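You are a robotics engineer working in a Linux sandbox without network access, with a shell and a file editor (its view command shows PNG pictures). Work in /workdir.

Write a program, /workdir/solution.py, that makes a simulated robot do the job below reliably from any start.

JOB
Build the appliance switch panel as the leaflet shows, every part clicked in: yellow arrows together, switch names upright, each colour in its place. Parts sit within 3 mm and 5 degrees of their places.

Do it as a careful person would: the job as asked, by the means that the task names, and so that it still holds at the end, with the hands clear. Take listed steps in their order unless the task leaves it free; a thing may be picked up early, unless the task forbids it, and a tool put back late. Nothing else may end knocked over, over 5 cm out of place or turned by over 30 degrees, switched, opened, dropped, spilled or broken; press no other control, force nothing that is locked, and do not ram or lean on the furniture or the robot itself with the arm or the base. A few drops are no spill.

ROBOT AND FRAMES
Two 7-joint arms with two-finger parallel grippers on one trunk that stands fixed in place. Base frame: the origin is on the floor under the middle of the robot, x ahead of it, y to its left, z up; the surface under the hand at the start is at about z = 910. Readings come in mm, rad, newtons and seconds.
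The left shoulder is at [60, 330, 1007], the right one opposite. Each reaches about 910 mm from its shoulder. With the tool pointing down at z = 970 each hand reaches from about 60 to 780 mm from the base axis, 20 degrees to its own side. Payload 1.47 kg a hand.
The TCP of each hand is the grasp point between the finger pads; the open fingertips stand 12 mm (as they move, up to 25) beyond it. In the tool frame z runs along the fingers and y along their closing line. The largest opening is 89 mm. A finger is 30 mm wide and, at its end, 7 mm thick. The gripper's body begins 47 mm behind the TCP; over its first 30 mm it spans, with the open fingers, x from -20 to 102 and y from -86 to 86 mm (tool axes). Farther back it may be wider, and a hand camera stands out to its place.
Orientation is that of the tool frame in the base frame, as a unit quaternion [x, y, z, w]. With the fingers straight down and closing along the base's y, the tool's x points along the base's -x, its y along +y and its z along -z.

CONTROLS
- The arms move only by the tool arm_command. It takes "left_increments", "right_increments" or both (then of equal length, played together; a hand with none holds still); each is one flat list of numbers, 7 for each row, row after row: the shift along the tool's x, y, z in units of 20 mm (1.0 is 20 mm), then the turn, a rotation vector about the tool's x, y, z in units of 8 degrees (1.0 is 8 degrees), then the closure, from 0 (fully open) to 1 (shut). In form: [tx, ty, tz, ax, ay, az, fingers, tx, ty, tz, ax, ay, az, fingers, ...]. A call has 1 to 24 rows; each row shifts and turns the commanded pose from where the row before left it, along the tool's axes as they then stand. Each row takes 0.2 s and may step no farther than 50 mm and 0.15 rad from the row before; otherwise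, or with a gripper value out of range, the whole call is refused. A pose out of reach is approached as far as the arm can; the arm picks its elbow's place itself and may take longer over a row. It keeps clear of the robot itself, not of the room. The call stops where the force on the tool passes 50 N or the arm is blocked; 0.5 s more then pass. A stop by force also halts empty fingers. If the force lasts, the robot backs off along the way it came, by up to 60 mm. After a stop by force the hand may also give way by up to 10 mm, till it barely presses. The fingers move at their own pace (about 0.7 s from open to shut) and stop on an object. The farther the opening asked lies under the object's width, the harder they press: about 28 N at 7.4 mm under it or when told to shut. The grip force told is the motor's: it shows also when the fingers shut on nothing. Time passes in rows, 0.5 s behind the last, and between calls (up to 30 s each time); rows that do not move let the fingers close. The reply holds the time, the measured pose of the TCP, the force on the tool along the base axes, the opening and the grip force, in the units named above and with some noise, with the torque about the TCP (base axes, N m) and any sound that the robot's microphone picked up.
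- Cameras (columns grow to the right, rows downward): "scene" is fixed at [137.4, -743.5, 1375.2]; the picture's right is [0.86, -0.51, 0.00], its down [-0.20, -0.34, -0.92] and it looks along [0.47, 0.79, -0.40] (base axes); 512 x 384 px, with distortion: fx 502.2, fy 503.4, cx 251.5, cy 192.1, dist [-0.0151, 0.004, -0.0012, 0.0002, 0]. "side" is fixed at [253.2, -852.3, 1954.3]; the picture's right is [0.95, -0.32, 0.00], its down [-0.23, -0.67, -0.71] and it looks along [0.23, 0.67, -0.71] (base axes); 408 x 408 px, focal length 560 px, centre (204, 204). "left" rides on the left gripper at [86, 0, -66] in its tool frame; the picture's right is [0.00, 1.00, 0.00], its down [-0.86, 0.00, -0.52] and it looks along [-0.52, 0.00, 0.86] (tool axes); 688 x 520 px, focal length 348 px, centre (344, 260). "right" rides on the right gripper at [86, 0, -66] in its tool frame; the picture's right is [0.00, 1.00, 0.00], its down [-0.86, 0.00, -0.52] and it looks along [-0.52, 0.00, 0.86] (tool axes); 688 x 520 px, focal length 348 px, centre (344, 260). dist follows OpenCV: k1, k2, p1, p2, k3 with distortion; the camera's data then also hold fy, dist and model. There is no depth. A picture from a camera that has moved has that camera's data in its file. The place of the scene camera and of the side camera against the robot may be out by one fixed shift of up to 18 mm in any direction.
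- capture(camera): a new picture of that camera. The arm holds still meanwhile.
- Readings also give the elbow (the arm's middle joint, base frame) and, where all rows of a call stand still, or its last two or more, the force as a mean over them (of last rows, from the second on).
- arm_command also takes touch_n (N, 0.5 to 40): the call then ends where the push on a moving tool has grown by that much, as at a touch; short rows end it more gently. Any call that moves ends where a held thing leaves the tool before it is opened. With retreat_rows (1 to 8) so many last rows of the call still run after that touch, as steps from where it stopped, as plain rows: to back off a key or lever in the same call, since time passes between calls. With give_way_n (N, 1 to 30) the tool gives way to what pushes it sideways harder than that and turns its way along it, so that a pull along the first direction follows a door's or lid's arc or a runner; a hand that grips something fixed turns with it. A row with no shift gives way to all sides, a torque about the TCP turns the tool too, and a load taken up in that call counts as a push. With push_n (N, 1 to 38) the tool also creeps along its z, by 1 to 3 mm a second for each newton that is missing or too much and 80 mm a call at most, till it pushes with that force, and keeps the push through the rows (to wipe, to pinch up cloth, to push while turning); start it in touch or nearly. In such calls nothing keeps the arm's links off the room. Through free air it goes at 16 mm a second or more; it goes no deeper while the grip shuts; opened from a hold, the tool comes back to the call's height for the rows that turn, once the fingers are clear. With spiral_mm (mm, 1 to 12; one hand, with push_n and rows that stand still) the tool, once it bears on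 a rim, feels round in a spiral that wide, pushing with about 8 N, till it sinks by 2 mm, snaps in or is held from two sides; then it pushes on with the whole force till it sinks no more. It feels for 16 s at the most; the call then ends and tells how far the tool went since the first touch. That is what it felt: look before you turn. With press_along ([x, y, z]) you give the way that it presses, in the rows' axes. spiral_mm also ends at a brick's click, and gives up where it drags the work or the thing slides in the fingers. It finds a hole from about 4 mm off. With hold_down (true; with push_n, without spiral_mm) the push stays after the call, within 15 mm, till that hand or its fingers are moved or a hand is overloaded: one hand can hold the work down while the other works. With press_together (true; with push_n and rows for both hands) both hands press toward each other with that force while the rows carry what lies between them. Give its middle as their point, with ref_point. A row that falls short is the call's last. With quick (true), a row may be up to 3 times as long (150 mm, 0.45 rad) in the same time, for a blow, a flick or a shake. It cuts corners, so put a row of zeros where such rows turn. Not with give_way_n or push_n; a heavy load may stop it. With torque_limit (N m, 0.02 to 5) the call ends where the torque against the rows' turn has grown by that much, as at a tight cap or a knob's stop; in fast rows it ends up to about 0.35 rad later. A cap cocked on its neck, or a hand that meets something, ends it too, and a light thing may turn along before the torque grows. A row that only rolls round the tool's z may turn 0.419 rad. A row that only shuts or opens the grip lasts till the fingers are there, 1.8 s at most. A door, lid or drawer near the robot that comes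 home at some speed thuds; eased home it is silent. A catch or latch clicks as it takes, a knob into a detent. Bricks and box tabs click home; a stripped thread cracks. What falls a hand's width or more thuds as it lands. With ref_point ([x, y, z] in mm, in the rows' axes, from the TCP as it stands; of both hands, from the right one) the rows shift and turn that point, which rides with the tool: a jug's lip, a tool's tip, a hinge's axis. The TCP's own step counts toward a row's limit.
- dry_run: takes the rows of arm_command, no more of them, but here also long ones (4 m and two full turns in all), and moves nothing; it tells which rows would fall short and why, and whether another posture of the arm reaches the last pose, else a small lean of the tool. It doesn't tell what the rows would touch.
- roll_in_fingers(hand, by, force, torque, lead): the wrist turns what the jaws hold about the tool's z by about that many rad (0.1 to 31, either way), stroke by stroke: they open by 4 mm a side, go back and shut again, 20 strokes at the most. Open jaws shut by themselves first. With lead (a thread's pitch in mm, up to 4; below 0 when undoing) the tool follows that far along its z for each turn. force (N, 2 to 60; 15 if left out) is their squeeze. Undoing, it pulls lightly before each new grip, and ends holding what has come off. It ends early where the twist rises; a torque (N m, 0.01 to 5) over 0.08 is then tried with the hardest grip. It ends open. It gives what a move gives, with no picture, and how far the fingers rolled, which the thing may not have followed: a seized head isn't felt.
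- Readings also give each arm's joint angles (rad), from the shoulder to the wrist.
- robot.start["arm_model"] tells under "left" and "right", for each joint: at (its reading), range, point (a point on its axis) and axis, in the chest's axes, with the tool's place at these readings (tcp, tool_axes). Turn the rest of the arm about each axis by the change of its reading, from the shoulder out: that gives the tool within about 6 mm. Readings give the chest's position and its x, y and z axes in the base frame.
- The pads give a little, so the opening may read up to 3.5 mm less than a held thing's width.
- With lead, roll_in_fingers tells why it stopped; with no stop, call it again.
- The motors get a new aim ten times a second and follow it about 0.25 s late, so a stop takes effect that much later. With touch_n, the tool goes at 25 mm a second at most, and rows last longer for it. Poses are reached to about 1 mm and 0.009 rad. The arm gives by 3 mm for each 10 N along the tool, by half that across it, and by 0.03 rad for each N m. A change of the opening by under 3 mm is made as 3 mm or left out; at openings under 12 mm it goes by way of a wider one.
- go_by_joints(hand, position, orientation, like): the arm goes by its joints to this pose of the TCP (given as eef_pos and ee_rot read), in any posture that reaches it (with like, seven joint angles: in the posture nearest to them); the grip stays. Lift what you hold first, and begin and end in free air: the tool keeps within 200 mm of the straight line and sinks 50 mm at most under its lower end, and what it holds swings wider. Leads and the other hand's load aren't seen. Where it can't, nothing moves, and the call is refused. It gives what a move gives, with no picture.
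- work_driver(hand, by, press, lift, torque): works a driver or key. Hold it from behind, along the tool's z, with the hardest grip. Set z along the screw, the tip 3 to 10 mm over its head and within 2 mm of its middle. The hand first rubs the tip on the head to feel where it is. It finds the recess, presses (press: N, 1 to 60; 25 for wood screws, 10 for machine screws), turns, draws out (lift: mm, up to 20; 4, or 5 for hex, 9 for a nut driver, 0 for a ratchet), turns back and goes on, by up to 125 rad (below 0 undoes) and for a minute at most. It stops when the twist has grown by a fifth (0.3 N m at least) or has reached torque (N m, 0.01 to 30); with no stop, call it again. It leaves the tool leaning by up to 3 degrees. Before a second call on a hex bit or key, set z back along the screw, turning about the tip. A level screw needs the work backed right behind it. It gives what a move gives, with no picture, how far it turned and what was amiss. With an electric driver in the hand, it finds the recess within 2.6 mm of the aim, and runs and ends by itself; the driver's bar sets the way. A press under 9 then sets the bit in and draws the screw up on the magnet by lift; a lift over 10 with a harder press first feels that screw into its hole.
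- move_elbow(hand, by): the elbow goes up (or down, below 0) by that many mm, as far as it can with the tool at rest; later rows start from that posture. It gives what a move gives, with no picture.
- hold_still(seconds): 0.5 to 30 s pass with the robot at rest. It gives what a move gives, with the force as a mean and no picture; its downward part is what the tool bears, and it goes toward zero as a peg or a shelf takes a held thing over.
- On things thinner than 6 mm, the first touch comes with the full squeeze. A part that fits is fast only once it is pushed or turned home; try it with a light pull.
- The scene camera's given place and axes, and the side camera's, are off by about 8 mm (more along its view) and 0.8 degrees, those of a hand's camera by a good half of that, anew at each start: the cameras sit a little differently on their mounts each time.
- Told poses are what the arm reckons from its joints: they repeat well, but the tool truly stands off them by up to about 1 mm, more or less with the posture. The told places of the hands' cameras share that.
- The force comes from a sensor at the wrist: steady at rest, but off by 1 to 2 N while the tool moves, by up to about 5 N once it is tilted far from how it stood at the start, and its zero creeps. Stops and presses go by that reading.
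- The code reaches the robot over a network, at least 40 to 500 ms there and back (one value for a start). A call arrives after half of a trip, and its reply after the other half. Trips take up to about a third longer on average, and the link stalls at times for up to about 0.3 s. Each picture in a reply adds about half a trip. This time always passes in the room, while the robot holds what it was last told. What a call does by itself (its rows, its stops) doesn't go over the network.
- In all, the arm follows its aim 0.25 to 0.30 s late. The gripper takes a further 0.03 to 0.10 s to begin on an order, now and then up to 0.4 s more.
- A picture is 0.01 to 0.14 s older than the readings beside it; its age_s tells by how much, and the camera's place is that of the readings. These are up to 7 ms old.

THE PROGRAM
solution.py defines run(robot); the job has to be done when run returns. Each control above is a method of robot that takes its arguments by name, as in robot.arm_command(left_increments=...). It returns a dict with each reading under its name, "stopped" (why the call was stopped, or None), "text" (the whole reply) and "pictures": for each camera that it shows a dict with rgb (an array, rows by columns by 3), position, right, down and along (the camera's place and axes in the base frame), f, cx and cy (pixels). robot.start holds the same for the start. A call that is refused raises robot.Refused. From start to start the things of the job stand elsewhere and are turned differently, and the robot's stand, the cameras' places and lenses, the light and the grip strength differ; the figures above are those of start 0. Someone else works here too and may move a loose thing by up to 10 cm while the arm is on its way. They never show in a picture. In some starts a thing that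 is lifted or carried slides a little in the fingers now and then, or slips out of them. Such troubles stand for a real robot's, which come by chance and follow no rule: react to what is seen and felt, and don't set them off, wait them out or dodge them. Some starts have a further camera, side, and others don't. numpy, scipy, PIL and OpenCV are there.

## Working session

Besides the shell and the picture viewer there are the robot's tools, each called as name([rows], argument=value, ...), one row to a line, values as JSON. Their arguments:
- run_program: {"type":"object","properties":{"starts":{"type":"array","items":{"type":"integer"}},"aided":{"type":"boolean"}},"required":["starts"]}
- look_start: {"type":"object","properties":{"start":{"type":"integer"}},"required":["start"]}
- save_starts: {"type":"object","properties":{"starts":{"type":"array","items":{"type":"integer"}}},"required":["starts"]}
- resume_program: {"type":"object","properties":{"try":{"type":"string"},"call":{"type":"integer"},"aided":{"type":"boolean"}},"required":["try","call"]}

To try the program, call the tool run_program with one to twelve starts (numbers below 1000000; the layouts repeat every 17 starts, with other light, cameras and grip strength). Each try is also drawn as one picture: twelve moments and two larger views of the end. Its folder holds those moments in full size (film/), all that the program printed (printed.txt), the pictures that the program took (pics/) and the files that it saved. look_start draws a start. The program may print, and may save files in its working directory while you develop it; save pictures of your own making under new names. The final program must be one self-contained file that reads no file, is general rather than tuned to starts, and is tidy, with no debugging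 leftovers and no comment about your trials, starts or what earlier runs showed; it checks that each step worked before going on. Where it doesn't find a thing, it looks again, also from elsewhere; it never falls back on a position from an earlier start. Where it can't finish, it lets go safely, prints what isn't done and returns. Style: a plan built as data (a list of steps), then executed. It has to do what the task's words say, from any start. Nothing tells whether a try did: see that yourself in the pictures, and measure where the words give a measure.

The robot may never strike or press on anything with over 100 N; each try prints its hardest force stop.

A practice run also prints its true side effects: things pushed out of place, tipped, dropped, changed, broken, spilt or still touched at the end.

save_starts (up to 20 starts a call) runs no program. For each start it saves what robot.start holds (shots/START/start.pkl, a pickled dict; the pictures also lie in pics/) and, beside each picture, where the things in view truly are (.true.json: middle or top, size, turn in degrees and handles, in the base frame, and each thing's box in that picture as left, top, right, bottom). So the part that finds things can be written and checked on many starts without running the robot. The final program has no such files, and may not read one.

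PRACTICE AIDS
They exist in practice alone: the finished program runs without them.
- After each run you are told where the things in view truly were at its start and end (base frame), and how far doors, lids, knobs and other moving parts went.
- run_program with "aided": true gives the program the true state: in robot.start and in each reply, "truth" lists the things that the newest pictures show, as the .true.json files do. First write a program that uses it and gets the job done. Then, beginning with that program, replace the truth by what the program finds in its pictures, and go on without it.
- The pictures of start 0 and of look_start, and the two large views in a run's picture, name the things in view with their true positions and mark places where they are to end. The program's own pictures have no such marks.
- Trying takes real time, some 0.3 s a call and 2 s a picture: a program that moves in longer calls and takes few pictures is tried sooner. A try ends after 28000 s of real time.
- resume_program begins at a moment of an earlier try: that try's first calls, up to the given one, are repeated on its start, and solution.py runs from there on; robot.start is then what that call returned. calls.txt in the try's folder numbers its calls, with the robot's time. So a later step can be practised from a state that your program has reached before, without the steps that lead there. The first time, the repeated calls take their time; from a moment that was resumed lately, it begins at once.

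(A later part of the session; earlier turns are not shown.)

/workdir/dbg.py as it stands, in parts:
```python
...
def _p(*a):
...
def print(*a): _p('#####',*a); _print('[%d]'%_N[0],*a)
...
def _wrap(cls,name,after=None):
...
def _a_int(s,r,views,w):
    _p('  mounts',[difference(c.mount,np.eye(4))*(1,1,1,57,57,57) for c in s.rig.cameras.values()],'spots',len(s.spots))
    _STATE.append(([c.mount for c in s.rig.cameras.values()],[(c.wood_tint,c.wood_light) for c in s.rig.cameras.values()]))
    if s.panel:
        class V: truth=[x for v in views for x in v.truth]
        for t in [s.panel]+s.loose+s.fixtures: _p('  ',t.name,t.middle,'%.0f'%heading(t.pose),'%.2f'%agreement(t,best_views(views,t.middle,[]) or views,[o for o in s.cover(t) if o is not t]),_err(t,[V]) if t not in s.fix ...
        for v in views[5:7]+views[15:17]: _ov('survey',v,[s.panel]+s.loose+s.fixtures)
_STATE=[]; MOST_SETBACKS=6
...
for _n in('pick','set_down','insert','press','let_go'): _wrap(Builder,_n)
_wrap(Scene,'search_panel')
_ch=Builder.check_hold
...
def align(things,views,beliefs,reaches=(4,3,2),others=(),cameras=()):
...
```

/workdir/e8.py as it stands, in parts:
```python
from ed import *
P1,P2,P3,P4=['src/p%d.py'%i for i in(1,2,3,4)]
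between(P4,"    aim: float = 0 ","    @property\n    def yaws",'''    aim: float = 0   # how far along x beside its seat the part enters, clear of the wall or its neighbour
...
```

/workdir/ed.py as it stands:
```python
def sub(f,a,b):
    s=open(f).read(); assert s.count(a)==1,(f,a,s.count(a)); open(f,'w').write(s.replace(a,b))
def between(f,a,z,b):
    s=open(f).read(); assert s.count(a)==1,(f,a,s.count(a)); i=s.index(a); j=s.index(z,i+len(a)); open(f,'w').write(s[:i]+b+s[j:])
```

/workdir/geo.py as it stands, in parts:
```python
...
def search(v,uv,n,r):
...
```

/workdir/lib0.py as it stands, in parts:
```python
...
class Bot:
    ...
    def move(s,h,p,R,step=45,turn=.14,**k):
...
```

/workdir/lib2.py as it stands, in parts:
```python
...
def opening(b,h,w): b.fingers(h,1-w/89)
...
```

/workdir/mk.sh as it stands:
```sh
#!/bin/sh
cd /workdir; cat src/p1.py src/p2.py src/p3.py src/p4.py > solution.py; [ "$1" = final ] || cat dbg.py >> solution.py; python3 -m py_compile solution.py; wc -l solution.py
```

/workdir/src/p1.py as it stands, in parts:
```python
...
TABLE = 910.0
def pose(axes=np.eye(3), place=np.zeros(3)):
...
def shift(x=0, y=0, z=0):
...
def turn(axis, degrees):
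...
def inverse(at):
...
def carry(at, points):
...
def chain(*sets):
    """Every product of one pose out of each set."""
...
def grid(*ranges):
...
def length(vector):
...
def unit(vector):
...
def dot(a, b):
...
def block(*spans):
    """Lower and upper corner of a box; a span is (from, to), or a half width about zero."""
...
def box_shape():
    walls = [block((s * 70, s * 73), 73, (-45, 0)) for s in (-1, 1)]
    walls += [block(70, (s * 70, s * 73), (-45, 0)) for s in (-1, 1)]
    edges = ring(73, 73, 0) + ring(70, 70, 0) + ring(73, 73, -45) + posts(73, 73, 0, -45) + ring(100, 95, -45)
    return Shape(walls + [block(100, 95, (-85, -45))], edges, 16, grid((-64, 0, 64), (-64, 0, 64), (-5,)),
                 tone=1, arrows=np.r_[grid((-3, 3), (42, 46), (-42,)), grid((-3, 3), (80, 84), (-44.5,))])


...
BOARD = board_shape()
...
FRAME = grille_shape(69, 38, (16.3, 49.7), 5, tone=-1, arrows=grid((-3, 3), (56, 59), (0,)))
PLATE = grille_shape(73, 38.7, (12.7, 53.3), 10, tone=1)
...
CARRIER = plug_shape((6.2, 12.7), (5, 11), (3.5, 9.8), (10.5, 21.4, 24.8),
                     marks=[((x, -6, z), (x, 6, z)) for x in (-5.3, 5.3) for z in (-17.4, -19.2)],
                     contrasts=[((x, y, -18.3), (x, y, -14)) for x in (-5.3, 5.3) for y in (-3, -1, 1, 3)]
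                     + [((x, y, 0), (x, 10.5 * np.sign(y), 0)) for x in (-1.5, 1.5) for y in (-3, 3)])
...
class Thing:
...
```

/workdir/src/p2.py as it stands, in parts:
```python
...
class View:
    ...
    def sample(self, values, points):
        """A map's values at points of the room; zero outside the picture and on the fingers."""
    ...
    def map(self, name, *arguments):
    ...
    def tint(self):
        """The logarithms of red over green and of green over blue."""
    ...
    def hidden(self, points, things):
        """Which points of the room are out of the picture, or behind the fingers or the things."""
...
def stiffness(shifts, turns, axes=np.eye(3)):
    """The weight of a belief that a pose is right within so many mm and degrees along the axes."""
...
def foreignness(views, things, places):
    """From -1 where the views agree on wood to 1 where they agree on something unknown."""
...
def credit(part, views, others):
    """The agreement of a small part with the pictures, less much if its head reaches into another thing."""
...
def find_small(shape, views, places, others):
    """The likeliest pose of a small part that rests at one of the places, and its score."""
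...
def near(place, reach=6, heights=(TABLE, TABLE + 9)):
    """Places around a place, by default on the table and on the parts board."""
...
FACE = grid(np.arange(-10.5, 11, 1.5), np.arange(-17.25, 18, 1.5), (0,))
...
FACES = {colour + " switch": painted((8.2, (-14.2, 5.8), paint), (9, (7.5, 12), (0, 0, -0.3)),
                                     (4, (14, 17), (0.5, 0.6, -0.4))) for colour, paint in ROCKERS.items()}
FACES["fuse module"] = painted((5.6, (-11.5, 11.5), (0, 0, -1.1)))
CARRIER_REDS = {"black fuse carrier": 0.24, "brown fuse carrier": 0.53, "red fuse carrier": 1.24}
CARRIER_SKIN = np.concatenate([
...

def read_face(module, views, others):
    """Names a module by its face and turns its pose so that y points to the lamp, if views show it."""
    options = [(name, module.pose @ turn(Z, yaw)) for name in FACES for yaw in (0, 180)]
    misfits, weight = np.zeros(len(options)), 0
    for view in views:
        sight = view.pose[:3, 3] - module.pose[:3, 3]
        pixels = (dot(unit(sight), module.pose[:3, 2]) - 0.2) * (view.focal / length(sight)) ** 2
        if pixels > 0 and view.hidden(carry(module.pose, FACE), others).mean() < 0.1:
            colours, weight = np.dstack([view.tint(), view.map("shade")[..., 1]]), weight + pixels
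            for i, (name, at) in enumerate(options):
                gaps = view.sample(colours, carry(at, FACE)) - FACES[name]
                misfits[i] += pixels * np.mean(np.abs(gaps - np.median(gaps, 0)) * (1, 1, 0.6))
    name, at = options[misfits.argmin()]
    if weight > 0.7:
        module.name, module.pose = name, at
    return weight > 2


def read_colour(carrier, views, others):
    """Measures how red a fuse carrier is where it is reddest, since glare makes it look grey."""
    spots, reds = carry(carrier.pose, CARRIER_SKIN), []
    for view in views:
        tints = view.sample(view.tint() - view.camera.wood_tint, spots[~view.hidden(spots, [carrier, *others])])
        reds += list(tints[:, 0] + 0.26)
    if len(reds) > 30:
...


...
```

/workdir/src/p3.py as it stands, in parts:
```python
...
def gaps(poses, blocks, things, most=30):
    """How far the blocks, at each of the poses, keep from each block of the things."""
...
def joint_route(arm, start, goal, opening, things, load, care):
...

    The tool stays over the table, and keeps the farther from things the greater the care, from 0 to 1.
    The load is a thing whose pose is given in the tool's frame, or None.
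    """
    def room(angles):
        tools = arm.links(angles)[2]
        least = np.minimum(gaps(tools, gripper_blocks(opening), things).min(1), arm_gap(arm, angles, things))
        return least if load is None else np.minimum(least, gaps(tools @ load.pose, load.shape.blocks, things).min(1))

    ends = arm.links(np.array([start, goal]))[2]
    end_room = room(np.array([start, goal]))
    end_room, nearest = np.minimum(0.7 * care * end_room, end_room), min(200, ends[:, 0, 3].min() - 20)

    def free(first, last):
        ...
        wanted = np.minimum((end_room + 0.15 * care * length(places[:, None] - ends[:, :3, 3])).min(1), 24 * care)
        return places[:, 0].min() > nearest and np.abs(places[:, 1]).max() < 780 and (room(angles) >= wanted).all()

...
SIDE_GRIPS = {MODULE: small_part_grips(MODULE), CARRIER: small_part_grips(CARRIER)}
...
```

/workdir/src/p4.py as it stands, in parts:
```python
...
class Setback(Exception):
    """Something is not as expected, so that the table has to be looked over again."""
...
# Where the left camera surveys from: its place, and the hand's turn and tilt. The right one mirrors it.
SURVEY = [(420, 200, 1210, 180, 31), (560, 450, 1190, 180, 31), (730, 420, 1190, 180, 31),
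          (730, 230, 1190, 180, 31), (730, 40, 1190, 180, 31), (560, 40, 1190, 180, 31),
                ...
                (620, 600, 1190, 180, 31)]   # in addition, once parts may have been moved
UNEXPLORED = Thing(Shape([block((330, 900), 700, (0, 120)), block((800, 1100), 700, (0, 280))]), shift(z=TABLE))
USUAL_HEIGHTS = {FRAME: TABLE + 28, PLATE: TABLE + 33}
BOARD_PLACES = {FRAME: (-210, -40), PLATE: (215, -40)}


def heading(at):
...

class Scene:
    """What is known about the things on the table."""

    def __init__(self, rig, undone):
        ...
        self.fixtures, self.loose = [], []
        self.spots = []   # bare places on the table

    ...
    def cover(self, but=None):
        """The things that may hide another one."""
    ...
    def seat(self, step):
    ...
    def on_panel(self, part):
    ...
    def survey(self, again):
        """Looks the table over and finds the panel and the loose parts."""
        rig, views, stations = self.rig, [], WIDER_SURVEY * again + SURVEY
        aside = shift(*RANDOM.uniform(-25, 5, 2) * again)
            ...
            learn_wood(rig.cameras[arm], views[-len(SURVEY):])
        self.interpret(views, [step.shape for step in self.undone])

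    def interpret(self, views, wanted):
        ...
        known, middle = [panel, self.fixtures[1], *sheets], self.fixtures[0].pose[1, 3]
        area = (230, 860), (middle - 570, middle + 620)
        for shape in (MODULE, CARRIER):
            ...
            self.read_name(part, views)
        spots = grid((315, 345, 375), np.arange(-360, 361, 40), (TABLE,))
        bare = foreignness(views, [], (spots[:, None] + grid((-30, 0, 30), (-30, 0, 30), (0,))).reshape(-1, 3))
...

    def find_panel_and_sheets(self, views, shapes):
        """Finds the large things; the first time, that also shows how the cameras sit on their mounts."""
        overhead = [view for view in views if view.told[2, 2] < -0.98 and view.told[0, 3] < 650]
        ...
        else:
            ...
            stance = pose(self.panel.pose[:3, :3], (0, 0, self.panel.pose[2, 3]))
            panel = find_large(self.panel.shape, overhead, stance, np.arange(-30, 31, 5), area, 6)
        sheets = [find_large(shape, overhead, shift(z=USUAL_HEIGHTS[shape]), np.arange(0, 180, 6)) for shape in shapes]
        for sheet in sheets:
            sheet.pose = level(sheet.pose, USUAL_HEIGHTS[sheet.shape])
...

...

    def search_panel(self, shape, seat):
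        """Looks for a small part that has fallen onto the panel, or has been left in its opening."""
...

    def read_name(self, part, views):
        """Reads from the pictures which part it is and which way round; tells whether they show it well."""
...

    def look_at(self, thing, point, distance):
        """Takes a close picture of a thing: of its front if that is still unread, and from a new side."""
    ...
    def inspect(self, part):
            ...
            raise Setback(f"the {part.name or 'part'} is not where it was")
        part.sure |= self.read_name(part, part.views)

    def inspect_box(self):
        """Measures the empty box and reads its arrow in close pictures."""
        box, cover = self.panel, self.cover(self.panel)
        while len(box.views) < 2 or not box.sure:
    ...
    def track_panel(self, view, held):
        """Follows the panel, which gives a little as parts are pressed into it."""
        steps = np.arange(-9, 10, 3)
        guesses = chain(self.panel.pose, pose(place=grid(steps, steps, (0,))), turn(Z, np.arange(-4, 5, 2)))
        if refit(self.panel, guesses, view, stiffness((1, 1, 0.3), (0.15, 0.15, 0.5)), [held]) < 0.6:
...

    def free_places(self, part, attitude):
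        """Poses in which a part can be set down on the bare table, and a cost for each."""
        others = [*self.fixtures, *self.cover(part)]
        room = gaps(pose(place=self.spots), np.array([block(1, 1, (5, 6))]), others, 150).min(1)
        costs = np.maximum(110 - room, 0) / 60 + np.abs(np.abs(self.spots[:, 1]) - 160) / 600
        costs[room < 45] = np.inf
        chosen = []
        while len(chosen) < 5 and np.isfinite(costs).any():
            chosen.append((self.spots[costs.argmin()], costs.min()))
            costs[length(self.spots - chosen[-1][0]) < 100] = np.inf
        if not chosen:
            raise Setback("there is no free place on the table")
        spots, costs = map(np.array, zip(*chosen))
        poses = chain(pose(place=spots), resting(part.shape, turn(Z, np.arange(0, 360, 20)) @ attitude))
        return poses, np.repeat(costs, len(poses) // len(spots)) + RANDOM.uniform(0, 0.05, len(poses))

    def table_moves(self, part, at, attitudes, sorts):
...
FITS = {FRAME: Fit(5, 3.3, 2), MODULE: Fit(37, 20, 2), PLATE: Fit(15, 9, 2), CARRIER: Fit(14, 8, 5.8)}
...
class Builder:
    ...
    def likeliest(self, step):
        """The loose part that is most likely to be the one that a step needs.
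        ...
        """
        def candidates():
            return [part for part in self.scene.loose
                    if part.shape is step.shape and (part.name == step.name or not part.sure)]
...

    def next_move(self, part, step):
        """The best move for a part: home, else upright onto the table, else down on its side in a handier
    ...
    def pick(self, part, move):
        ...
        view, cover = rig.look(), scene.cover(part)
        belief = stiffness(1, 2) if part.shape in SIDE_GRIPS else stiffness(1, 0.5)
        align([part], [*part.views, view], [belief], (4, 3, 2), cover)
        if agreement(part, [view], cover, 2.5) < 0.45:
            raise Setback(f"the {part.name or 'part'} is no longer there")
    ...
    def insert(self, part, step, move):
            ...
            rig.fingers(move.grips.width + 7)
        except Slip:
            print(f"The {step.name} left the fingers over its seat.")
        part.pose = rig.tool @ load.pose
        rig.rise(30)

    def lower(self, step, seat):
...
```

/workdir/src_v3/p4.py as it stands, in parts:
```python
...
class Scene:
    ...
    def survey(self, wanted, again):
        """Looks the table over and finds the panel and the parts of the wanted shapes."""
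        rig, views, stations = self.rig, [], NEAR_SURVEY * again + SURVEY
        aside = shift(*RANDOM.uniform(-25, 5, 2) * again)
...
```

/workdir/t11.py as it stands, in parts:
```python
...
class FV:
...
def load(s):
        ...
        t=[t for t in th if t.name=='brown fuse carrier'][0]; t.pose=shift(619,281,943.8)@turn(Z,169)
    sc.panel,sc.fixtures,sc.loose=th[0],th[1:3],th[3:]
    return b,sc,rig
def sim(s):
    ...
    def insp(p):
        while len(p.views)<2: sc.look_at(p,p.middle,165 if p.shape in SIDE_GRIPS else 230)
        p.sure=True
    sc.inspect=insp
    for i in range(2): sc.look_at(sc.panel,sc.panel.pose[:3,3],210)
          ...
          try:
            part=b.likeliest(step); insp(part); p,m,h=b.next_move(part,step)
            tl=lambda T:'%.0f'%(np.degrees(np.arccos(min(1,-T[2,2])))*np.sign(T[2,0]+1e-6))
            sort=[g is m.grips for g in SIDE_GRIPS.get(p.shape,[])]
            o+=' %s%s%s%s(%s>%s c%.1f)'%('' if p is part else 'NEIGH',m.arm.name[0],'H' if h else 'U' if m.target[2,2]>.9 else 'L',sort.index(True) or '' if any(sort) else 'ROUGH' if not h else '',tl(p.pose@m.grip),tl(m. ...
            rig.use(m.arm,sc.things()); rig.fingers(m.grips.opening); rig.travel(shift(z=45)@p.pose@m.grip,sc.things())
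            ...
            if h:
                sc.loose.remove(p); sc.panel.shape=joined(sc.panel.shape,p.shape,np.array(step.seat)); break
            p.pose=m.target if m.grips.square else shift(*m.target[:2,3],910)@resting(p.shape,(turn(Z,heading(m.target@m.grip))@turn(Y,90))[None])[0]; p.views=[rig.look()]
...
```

```bash
cd /workdir; cp -r src src_v4; cat > e9.py <<'E'
from ed import *
p1,p2,p3,p4=['src/p%d.py'%i for i in(1,2,3,4)]
sub(p1,"grid((-3, 3), (42, 46), (-42,))","grid((-3, 3), (54, 57), (-42,))")
between(p2,"def read_face(","def read_colour(",'''def read_face(module, views, others):
    """Names a module by its face and turns its pose so that y points to the lamp; tells whether that is sure."""
    options = [(name, module.pose @ turn(Z, yaw)) for name in FACES for yaw in (0, 180) if "switch" in name or not yaw]
    misfits, weight = np.zeros(len(options)), 0
    for view in views:
        sight = view.pose[:3, 3] - module.pose[:3, 3]
        pixels = (dot(unit(sight), module.pose[:3, 2]) - 0.2) * (view.focal / length(sight)) ** 2
        if pixels > 0 and view.hidden(carry(module.pose, FACE), others).mean() < 0.1:
            colours, weight = np.dstack([view.tint(), view.map("shade")[..., 1]]), weight + pixels
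            for i, (name, at) in enumerate(options):
                errors = view.sample(colours, carry(at, FACE)) - np.multiply.outer(FADINGS, FACES[name])
                errors = np.abs(errors - np.median(errors, 1, keepdims=True)) * (1, 1, 0.6)
                misfits[i] += min(pixels, 2) * errors.mean((1, 2)).min()
    sure = weight > 2 and misfits.min() < 0.87 * np.sort(misfits)[1]
    if sure or (weight > 0.7 and not module.sure):
        module.name, module.pose = options[misfits.argmin()]
    return sure


''')
sub(p2,'CARRIER_REDS = {','FADINGS = 1, 0.6, 0.35, 0.2   # how much of a face\'s contrast is left in glare or in shade\nCARRIER_REDS = {')

sub(p3,'''    The tool stays over the table, and keeps the farther from things the greater the care, from 0 to 1.
    The load is a thing whose pose is given in the tool's frame, or None.
    """
''','''    The tool stays over the table, and keeps the farther from things the greater the care, from 0 to 1.
    The load is a thing whose pose is given in the tool's frame, or None. It keeps the farther from the
    table's edge the higher it is, since what falls rolls on.
    """
    def inland(places):
        return places[:, 0] - 1.5 * care * (load is not None) * (places[:, 2] - TABLE)

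''')
sub(p3,"min(200, ends[:, 0, 3].min() - 20)","min(200, inland(ends[:, :3, 3]).min() - 25)")
sub(p3,"return places[:, 0].min() > nearest and","return inland(places).min() > nearest and")

between(p4,"SURVEY = [(420","UNEXPLORED",'''SURVEY = [(420, 200, 1210, 180, 31), (440, 530, 1190, 180, 31), (620, 600, 1190, 180, 31),
          (560, 450, 1190, 180, 31), (730, 420, 1190, 180, 31), (730, 230, 1190, 180, 31),
          (730, 40, 1190, 180, 31), (560, 40, 1190, 180, 31), (560, 230, 1190, 180, 31),
          (540, 290, 1170, 270, 8), (540, 100, 1170, 90, 8), (520, 150, 1220, 10, -22)]
NEAR_SURVEY = [(490, 100, 1180, 180, 3), (490, 350, 1180, 180, 3)]   # in addition, once parts may have rolled
''')
sub(p4,"WIDER_SURVEY * again","NEAR_SURVEY * again")
sub(p4,'''BOARD_PLACES = {FRAME: (-210, -40), PLATE: (215, -40)}
''','''BOARD_PLACES = {FRAME: (-210, -40), PLATE: (215, -40)}
PIN = np.array([block(1, 1, (5, 6))])
''')
sub(p4,'''class Scene:
''','''def level_spots(board):
    """Places on the parts board and on the table around it that are away from its edge and its rails."""
    spots = grid(np.arange(-490, 491, 35), np.arange(-260, 221, 30), (0,))
    beyond = (np.abs(spots[:, :2]) - BOARD.blocks[0, 1, :2]).max(1)
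    spots = carry(board.pose, spots + np.outer(beyond > 0, Z) * BOARD.blocks[0, 0, 2])
    return spots[(np.abs(beyond) > 30) & (gaps(pose(place=spots), PIN, [board], 50)[:, 1:].min(1) > 35)]


class Scene:
''')
sub(p4,"self.spots = []   # bare places on the table","self.spots = []   # level places where nothing unknown lies")
sub(p4,'''        self.interpret(views, [step.shape for step in self.undone])
''','''        wanted = [step.shape for step in self.undone]
        self.interpret(views, wanted)
        if again and wanted[0] in SIDE_GRIPS and sum(part.shape is wanted[0] for part in self.loose) < wanted.count(wanted[0]):
            self.search(self.undone[0])
''')
sub(p4,"area = (230, 860),","area = (190, 860),")
between(p4,"        spots = grid((315, 345, 375)","\n    def find_panel_and_sheets",'''        spots = level_spots(self.fixtures[0])
        around = spots[:, None] + grid((-20, 0, 20), (-20, 0, 20), (0,))
        unknown = foreignness(views, known, around.reshape(-1, 3)).reshape(len(spots), -1).mean(1)
        self.spots = spots[unknown < np.where(spots[:, 2] > TABLE + 5, 0.1, -0.2)]
''')
sub(p4,'''np.arange(-30, 31, 5), area, 6)
''','''np.arange(-30, 31, 5), area, 6)
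            panel.sure = self.panel.sure
''')
between(p4,"    def search_panel(","    def read_name(",'''    def search(self, step):
        """Looks for a small part that has fallen onto the panel or the plate, or has been left in its opening."""
        plates = [(part, (0, -24)) for part in self.loose if part.shape is PLATE]
        for under, heights in [(self.panel, (0, 11)), *plates]:
            middle, views = under.pose[:3, 3], under.views
            while len(views) < 3:
                self.look_at(under, middle, 220)
            seats = [self.seat(step) @ shift(x, 0, 1) for x in range(0, 26 - step.seat[0], 5) if under is self.panel]
            trials = [Thing(step.shape, at) for at in seats]
            for trial in trials:
                align([trial], views, [stiffness(2, 2)], (4, 3, 2), [under])
            trials.append(find_small(step.shape, views, near(middle, 78, middle[2] + np.array(heights)), [under])[0])
            scores = [credit(trial, views, [under]) for trial in trials]
            if max(scores) > 0.75:
                self.loose.append(trials[np.argmax(scores)])
                return

''')
sub(p4,'''        part.sure |= self.read_name(part, part.views)
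''','''        part.sure |= self.read_name(part, part.views)
        while not part.sure and part.pose[2, 2] > 0.8 and len(part.views) < 4:
            self.look_at(part, part.middle, 165 if small else 230)
            part.sure = self.read_name(part, part.views)
''')
sub(p4,'''        steps = np.arange(-9, 10, 3)
        guesses = chain(self.panel.pose, pose(place=grid(steps, steps, (0,))), turn(Z, np.arange(-4, 5, 2)))''','''        steps = np.arange(-12, 13, 3)
        guesses = chain(self.panel.pose, pose(place=grid(steps, steps, (0,))), turn(Z, np.arange(-6, 7, 2)))''')
between(p4,"    def free_places(","        spots, costs = map(",'''    def free_places(self, part, attitude):
        """Poses in which a part can be set down, on both sides of the panel, and a cost for each."""
        room = gaps(pose(place=self.spots), PIN, [self.fixtures[1], *self.cover(part)], 150).min(1)
        away = self.spots - self.panel.pose[:3, 3]
        chosen = []
        for side in (1, -1):
            costs = (np.maximum(100 - room, 0) / 70 + length(away) / 600
                     + np.maximum(480 - self.spots[:, 0], 0) / 100 + np.maximum(self.spots[:, 0] - 600, 0) / 200)
            costs[(room < 45) | (side * away[:, 1] < 0)] = np.inf
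            for _ in range(3):
                if np.isfinite(costs).any():
                    chosen.append((self.spots[costs.argmin()], costs.min()))
                    costs[length(self.spots - chosen[-1][0]) < 100] = np.inf
        if not chosen:
            raise Setback("there is no free place on the table")
''')
between(p4,"        def candidates():\n","    def next_move(",'''        candidates = [part for part in self.scene.loose
                      if part.shape is step.shape and (part.name == step.name or not part.sure)]
        if not candidates:
            raise Setback(f"the {step.name} is not to be seen")
        return max(candidates, key=lambda part: (
            part.shape is CARRIER and not (part.sure or len(part.views) > 1), self.scene.on_panel(part),
            part.name == step.name, not part.name, round(part.pose[2, 2]), -part.middle[0]))

''')
sub(p4,'''        belief = stiffness(1, 2) if part.shape in SIDE_GRIPS else stiffness(1, 0.5)
        align([part], [*part.views, view], [belief], (4, 3, 2), cover)
''','''        turns = (0.3, 0.3, 1) if part.shape in SIDE_GRIPS else (0.2, 0.2, 0.5)
        align([part], [view], [stiffness((1.2, 1.2, 0.3), turns)], (6, 4, 3, 2), cover)
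''')
sub(p4,'''        except Slip:
            print(f"The {step.name} left the fingers over its seat.")
''','''        except Slip:
            if step.shape in SIDE_GRIPS and (inverse(move.target) @ rig.tool @ load.pose)[2, 3] > FITS[step.shape].entry:
                raise
            print(f"The {step.name} left the fingers over its seat.")
''')
sub('dbg.py',"_wrap(Scene,'search_panel')","_wrap(Scene,'search',lambda s,r,st:_p('  found',[(t.name,t.middle) for t in s.loose[-1:]]))")
sub('dbg.py',"views[5:7]+views[15:17]","views[7:9]+views[19:21]")
sub('t11.py',"sc.panel,sc.fixtures,sc.loose=th[0],th[1:3],th[3:]","sc.panel,sc.fixtures,sc.loose=th[0],th[1:3],th[3:]; sc.spots=level_spots(th[1])")
sub('t11.py',"m.cost) if not h or m.cost>1.3 else ''","m.cost)+('' if h else '@%d,%d'%tuple(m.target[:2,3])) if not h or m.cost>1.3 else ''")
E
python3 e9.py && ./mk.sh; export OMP_NUM_THREADS=1 OPENBLAS_NUM_THREADS=1; (timeout 560 python3 t11.py 0 2 4 6 8 10 12 14 16 > /tmp/a.txt 2>&1 &); timeout 560 python3 t11.py 1 3 5 7 9 11 13 15 > /tmp/b.txt 2>&1; cat /tmp/a.txt /tmp/b.txt
```

```text
1838 solution.py
0 t33 311 grif: | reds: lU(52>-38 c1.5)@508,182 | blus: rL(61>60 c2.3)@506,-431 rU(52>-38 c1.3)@508,182 | blas: lL(0>0 c1.1)@504,200 lU(52>-38 c1.3)@508,182 | fusm: rU(-39>45 c1.2)@508,182 | fusm: rL(27>38 c1.2)@504,200 lU(52>-38 c1.3)@508,182 | fusm: rU(52>-38 c1.8)@508,182 | facp: | brof: lL(6>-15 c3.2)@496,178 lU2(61>-30 c3.1)@470,-236 lU(52>-30 c3.1)@627,145 rU(60>-30 c3.4)@508,182 | blaf: | redf:
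2 t32 272 grif: | reds: lL(36>45 c1.7)@544,146 lU(-38>52 c1.5)@526,140 | blus: rL3(16>15 c1.2)@575,-503 rU(52>-38 c1.5)@584,-487 | blas: lU(53>-38 c1.4)@556,141 | fusm: | fusm: rU(-30>60 c2.1)@584,-487 | fusm: rL(19>38 c1.1)@553,159 lU(52>-38 c1.3)@556,141 | facp: | brof: lU(53>-30 c3.1)@556,141 lU(56>-30 c3.9)@517,350 lU(-11>68 c3.1)@515,-280 | blaf: | redf:
4 t33 260 grif: | reds: lU1(53>-38 c2.3)@517,310 | blus: | blas: lU(-23>68 c3.5)@641,373 | fusm: lL(39>38 c1.2)@544,327 lU(52>-38 c1.3)@547,308 | fusm: lL(15>15 c1.2)@557,324 lU(52>-38 c1.4)@547,308 | fusm: lL(-7>-8 c1.2)@529,308 lU(-37>52 c1.7)@547,308 | facp: | brof: lLROUGH(0>0 c3.6)@558,302 lU(49>-30 c2.7)@524,-110 lL(12>8 c3.2)@547,522 !!!no grip on the brown fuse carrier is free | blaf: lU(60>-30 c3.5)@559,518 | redf:
6 t39 318 grif: | reds: lU(53>-38 c1.4)@516,259 | blus: rL(37>30 c1.2)@519,277 lU(52>-38 c1.2)@516,259 | blas: lU(47>-38 c1.8)@516,259 | fusm: lL(38>38 c1.8)@525,275 lU(52>-38 c1.3)@516,259 | fusm: rL(8>8 c1.4)@549,-352 rU(52>-38 c1.4)@516,259 | fusm: rL(38>38 c1.1)@513,277 lU(52>-38 c1.2)@516,259 | facp: | brof: lL(1>0 c2.5)@504,259 lU1(50>-30 c4.8)@486,469 lL3(-10>0 c3.4)@594,473 rU(60>-30 c3.1)@516,259 | blaf: | redf: lU(60>-30 c3.2)@516,259
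8 t23 219 grif: | reds: lL(30>30 c1.3)@513,195 lU(52>-38 c1.3)@510,177 | blus: lH(18>18 c1.3) | blas: lH(-24>-24 c1.7) | fusm: | fusm: rU(-30>60 c2.5)@581,-449 | fusm: rU(43>-38 c1.3)@581,-449 | facp: | brof: lU(-14>68 c3.4)@655,256 lU(50>-30 c2.8)@540,179 lU(-40>52 c4.2)@597,-237 | blaf: | redf:
10 t34 323 grif: | reds: lU(-38>52 c1.5)@511,206 | blus: lU(-23>68 c3.7)@511,206 | blas: lL(30>30 c1.2)@515,224 lU(52>-38 c1.2)@511,206 | fusm: rU(59>-30 c1.6)@511,206 | fusm: rU(53>-38 c1.5)@511,206 | fusm: rU(-38>52 c1.7)@511,206 | facp: | brof: lL2(21>30 c3.2)@480,-214 lL(-37>-37 c3.6)@512,429 lU(52>-30 c2.7)@511,206 lU(60>-30 c3.1)@493,-214 | blaf: lU(60>-30 c3.2)@493,-214 | redf:
12 t38 314 grif: | reds: lU(42>-30 c0.9)@562,255 | blus: lL1(8>8 c1.8)@565,273 lU(52>-38 c1.3)@562,255 | blas: lL(0>0 c1.0)@559,273 lU(52>-38 c1.3)@562,255 | fusm: rL1(1>0 c2.1)@582,-357 rU(52>-38 c1.3)@562,255 | fusm: rL(8>8 c1.4)@582,-389 rU(52>-38 c1.3)@562,255 | fusm: rL3(15>15 c1.2)@573,-380 rU(52>-38 c1.4)@562,255 | facp: | brof: lL1(-20>-8 c3.8)@549,255 lU(-8>68 c3.0)@552,465 lL(-6>0 c2.5)@672,268 rU(60>-30 c3.1)@562,255 | blaf: | redf: lU(60>-30 c3.2)@562,255
14 t33 276 grif: lH(12>12 c1.3) | reds: lL(23>23 c1.3)@543,178 lU(52>-38 c1.4)@546,160 | blus: lU(-21>-23 c0.7)@546,160 | blas: lU(51>-38 c1.6)@576,160 | fusm: | fusm: lU(60>-30 c1.2)@576,160 | fusm: rL(38>38 c1.1)@579,178 lU(52>-38 c1.3)@576,160 | facp: | brof: lL(-7>0 c2.5)@563,160 lL3(-5>0 c3.0)@578,382 lL(3>0 c3.2)@414,86 rU(60>-30 c3.0)@575,-259 | blaf: rU(60>-30 c2.8)@575,-259 | redf: lU(60>-30 c2.8)@576,160
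1 t30 287 grif: lH(-6>-6 c1.4) | reds: lL(31>30 c1.1)@588,161 lU(52>-38 c1.6)@442,140 | blus: lL(-31>-30 c1.5)@488,335 lU(52>-38 c1.3)@592,143 | blas: lU(-22>52 c2.4)@442,140 | fusm: rU(52>-38 c1.8)@574,-487 | fusm: rL(23>23 c1.3)@595,161 lU(52>-38 c1.6)@442,140 | fusm: rU(-30>60 c2.8)@574,-487 | facp: | brof: | blaf: lL(23>22 c3.0)@580,139 lU(54>-30 c4.3)@442,140 rU(60>-30 c3.1)@600,-276 | redf:
3 t39 308 grif: | reds: lU(-38>52 c1.6)@480,255 | blus: lL(32>38 c1.7)@502,517 lU(52>-38 c1.3)@480,255 | blas: lU(-30>60 c1.9)@505,-374 | fusm: lL(-1>0 c1.2)@603,241 lU(-37>52 c1.2)@480,255 | fusm: rU(61>-38 c1.5)@480,255 | fusm: rL(-31>-30 c1.3)@477,273 lU(52>-38 c1.3)@480,255 | facp: | brof: lL3(10>30 c3.0)@468,255 lU(65>-15 c2.2)@497,-164 lL(4>0 c2.6)@496,476 rU(60>-30 c3.1)@480,255 | blaf: lU(60>-30 c3.1)@480,255 | redf:
5 t41 255 grif: | reds: lU(-21>68 c2.9)@515,160 | blus: lU(-37>52 c1.2)@515,160 | blas: rU(43>-38 c1.1)@515,160 | fusm: rL(38>38 c1.1)@512,178 lU(52>-38 c1.3)@515,160 | fusm: rL(29>30 c1.2)@518,178 lU(52>-38 c1.2)@515,160 | fusm: rL3(21>38 c1.0)@532,166 lU(-38>52 c1.5)@515,160 | facp: | brof: lU(-13>68 c3.5)@544,-259 lLROUGH(0>0 c2.3)@527,164 lLROUGH(15>15 c2.8)@661,31 | blaf: !!!no grip on the black fuse carrier is free !!!no grip on the black fuse carrier is free !!!no grip on the black fuse carrier is free | redf: !!!no grip on the red fuse carrier is free !!!no grip on the red fuse carrier is free !!!no grip on the red fuse carrier is free
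7 t32 273 grif: | reds: lU(-31>60 c2.4)@409,102 | blus: lU(-27>52 c1.7)@561,204 | blas: | fusm: | fusm: rL2(-2>0 c2.3)@503,-500 rU(-38>52 c1.6)@591,203 | fusm: rL3(12>30 c1.4)@586,-410 rU(52>-38 c1.5)@591,203 | facp: | brof: lL(-3>0 c2.5)@579,203 lL3(-9>-8 c3.4)@538,427 lU(64>-15 c2.6)@501,205 rL(-37>-38 c2.9)@573,-331 rU(60>-30 c3.0)@552,-215 | blaf: | redf: lU(60>-30 c3.1)@591,203
9 t37 281 grif: | reds: lU(-37>52 c1.2)@520,156 | blus: rL(31>30 c1.1)@523,174 lU(52>-38 c1.2)@520,156 | blas: rL(30>30 c1.1)@523,174 lU(52>-38 c1.2)@520,156 | fusm: rU(-37>52 c1.4)@520,156 | fusm: rL(15>15 c1.1)@523,174 lU(52>-38 c1.2)@520,156 | fusm: rL3(6>23 c1.1)@502,156 rU(52>-38 c1.3)@520,156 | facp: | brof: lU(-15>68 c2.8)@509,-263 lU(-11>68 c2.9)@520,156 lL(8>8 c2.6)@528,378 | blaf: lU(60>-30 c3.2)@640,152 | redf:
11 t38 305 grif: | reds: lU(-37>52 c1.5)@464,270 | blus: lL3(1>0 c1.0)@482,277 lU(-37>52 c1.6)@464,270 | blas: lU(53>-38 c1.2)@584,283 | fusm: rU(59>-30 c1.6)@464,270 | fusm: lL3(7>8 c1.7)@593,300 lU(52>-38 c1.2)@584,283 | fusm: lL(30>30 c1.3)@593,300 lU(52>-38 c1.2)@584,283 | facp: | brof: lL(7>0 c2.6)@476,274 lLROUGH(0>0 c3.0)@583,271 lL(-15>0 c2.9)@604,379 lU(60>-30 c3.1)@541,-143 | blaf: !!!no grip on the black fuse carrier is free !!!no grip on the black fuse carrier is free !!!no grip on the black fuse carrier is free | redf: lU(60>-30 c3.1)@541,-143
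13 t31 260 grif: | reds: lU(-35>45 c1.1)@576,310 | blus: lL(0>0 c1.2)@567,326 lU(52>-38 c1.4)@576,310 | blas: lL(8>8 c2.2)@573,328 lU(52>-38 c1.3)@576,310 | fusm: rL(-17>-8 c1.5)@558,-313 lU(60>-30 c1.3)@576,310 | fusm: lL1(-7>-8 c2.4)@557,310 lU(-37>52 c1.5)@576,310 | fusm: lU(22>-45 c2.4)@576,310 | facp: | brof: lLROUGH(30>30 c3.4)@587,316 lU(63>-15 c2.8)@546,520 lL3(-0>0 c2.6)@694,357 !!!no grip on the brown fuse carrier is free | blaf: lU(60>-30 c3.8)@696,345 | redf:
15 t31 268 grif: | reds: lU(-26>68 c3.3)@520,149 lH(12>12 c1.3) | blus: rL(31>30 c1.1)@517,167 lU(52>-38 c1.3)@520,149 | blas: lU(53>-38 c1.5)@550,151 | fusm: | fusm: rU(-22>68 c1.9)@594,-477 | fusm: lLROUGH(22>22 c3.7)@568,147 lU(45>-45 c2.2)@550,151 | facp: | brof: lU(64>-23 c2.7)@550,151 lL(-11>0 c3.5)@542,371 lL(9>15 c3.8)@478,147 | blaf: rU(60>-30 c3.0)@580,-267 | redf: lU(60>-30 c2.8)@550,151
```

```bash
cd /workdir; python3 - <<'E'
from ed import *
sub('t11.py',"part=b.likeliest(step); insp(part); p,m,h=b.next_move(part,step)","""part=b.likeliest(step)
            while len(part.views)<2: insp(part); part=b.likeliest(step)
            p,m,h=b.next_move(part,step)""")
sub('t11.py',"        p.sure=True\n","        p.sure=True; p.name=p.name or [s.name for s in b.undone if s.shape is p.shape and sum(q.name==s.name for q in sc.loose)<sum(t.name==s.name for t in b.undone)][0]\n")
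sub('t11.py',"sc.loose.remove(p); sc.panel","b.undone.remove(step); sc.loose.remove(p); sc.panel")
E
export OMP_NUM_THREADS=1 OPENBLAS_NUM_THREADS=1; (timeout 560 python3 t11.py 4 11 14 > /tmp/a.txt 2>&1 &); timeout 560 python3 t11.py 5 13 1 > /tmp/b.txt 2>&1; sleep 8; cat /tmp/a.txt /tmp/b.txt
```

```text
4 t34 258 grif: | reds: lU1(53>-38 c2.3)@517,310 | blus: | blas: lU(-23>68 c3.5)@641,373 | fusm: rL(24>23 c1.4)@516,-301 lU(52>-38 c1.4)@547,308 | fusm: lL(15>15 c1.2)@557,324 lU(52>-38 c1.4)@547,308 | fusm: lL(7>8 c1.1)@551,327 lU(52>-38 c1.3)@547,308 | facp: | brof: lLROUGH(0>0 c3.6)@513,-104 !!!no grip on the brown fuse carrier is free !!!no grip on the brown fuse carrier is free | blaf: lL(5>0 c2.7)@471,605 lU(60>-30 c2.8)@547,308 | redf: lU(49>-30 c2.6)@547,308
11 t37 294 grif: | reds: lU(-37>52 c1.5)@464,270 | blus: lL3(1>0 c1.0)@446,270 rU(52>-37 c1.6)@464,270 | blas: lU(53>-38 c1.2)@584,283 | fusm: rU(59>-30 c1.6)@464,270 | fusm: lL3(7>8 c1.7)@593,300 lU(52>-38 c1.2)@584,283 | fusm: lL(30>30 c1.3)@580,302 lU(52>-38 c1.2)@584,283 | facp: | brof: lL(15>8 c2.3)@590,294 lU(60>-30 c3.2)@541,-143 | blaf: lLROUGH(0>0 c3.0)@499,285 !!!no grip on the black fuse carrier is free !!!no grip on the black fuse carrier is free | redf: lL(15>0 c2.7)@616,299 lU(60>-30 c3.1)@541,-143
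14 t34 302 grif: lH(12>12 c1.3) | reds: lL(30>30 c1.3)@543,178 lU(52>-38 c1.4)@546,160 | blus: lU(-21>-23 c0.7)@546,160 | blas: lU(51>-38 c1.6)@576,160 | fusm: | fusm: lU(60>-30 c1.3)@576,160 | fusm: rL(38>38 c1.1)@573,178 lU(52>-38 c1.3)@576,160 | facp: | brof: lL(-7>0 c2.6)@564,164 rU(60>-30 c2.9)@575,-259 | blaf: lL(-3>0 c2.5)@563,160 rU(60>-30 c3.0)@575,-259 | redf: lL3(-5>0 c2.7)@574,382 lU(60>-30 c2.8)@576,160
16 t34 271 grif: | reds: lU(61>-45 c2.0)@516,159 | blus: lU(52>-38 c1.6)@516,159 | blas: lU(53>-38 c1.8)@516,159 | fusm: rU(52>-38 c1.3)@516,159 | fusm: rL(16>15 c1.1)@519,177 lU(52>-38 c1.2)@516,159 | fusm: rU(43>-38 c1.2)@516,159 | facp: | brof: lU(58>-30 c3.5)@516,159 lU(-13>68 c2.8)@515,-260 lL(-3>0 c2.4)@492,379 | blaf: lU(60>-30 c3.0)@516,159 | redf:
5 t37 278 grif: | reds: lU(-21>68 c2.9)@515,160 | blus: lU(52>-38 c1.2)@515,160 | blas: rU(43>-38 c1.1)@515,160 | fusm: rL(38>38 c1.1)@512,178 lU(52>-38 c1.3)@515,160 | fusm: rL(29>30 c1.2)@512,178 lU(52>-38 c1.3)@515,160 | fusm: rL3(21>38 c1.3)@662,1 rU(-37>52 c1.3)@515,160 | facp: | brof: lU(-13>68 c3.5)@544,-259 | blaf: lLROUGH(0>0 c2.3)@521,149 !!!no grip on the black fuse carrier is free !!!no grip on the black fuse carrier is free | redf: lL3(34>52 c3.2)@474,366 rU(60>-30 c3.2)@544,-259
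13 t34 267 grif: | reds: lU(-35>45 c1.1)@576,310 | blus: lL(8>8 c1.3)@573,328 lU(52>-38 c1.3)@576,310 | blas: lL(8>8 c2.2)@573,328 lU(52>-38 c1.4)@576,310 | fusm: rL(18>0 c1.4)@562,-308 rU(52>-38 c1.5)@576,310 | fusm: lL1(7>8 c2.9)@453,501 lU(-37>52 c1.2)@576,310 | fusm: lU(22>-45 c2.4)@576,310 | facp: | brof: lLROUGH(30>30 c3.4)@587,316 !!!no grip on the brown fuse carrier is free !!!no grip on the brown fuse carrier is free | blaf: lL3(-0>0 c2.6)@450,530 lU(60>-30 c3.7)@456,520 | redf: lU(63>-15 c2.8)@576,520
1 t32 292 grif: lH(-6>-6 c1.4) | reds: lL(24>23 c1.5)@494,369 lU(60>-30 c1.3)@592,143 rH(18>18 c1.4) | blus: lL(38>38 c1.1)@595,161 lU(52>-37 c1.3)@592,143 | blas: lU(-22>52 c2.4)@442,140 | fusm: rU(52>-38 c1.8)@574,-487 | fusm: rL(23>23 c1.3)@595,161 lU(52>-38 c1.6)@442,140 | fusm: rU(-30>60 c2.8)@574,-487 | facp: | brof: | blaf: lL(-23>-22 c3.0)@580,139 rU(60>-30 c3.1)@600,-276 | redf: lU(54>-30 c3.6)@592,143 lH(-12>-12 c1.3)
```

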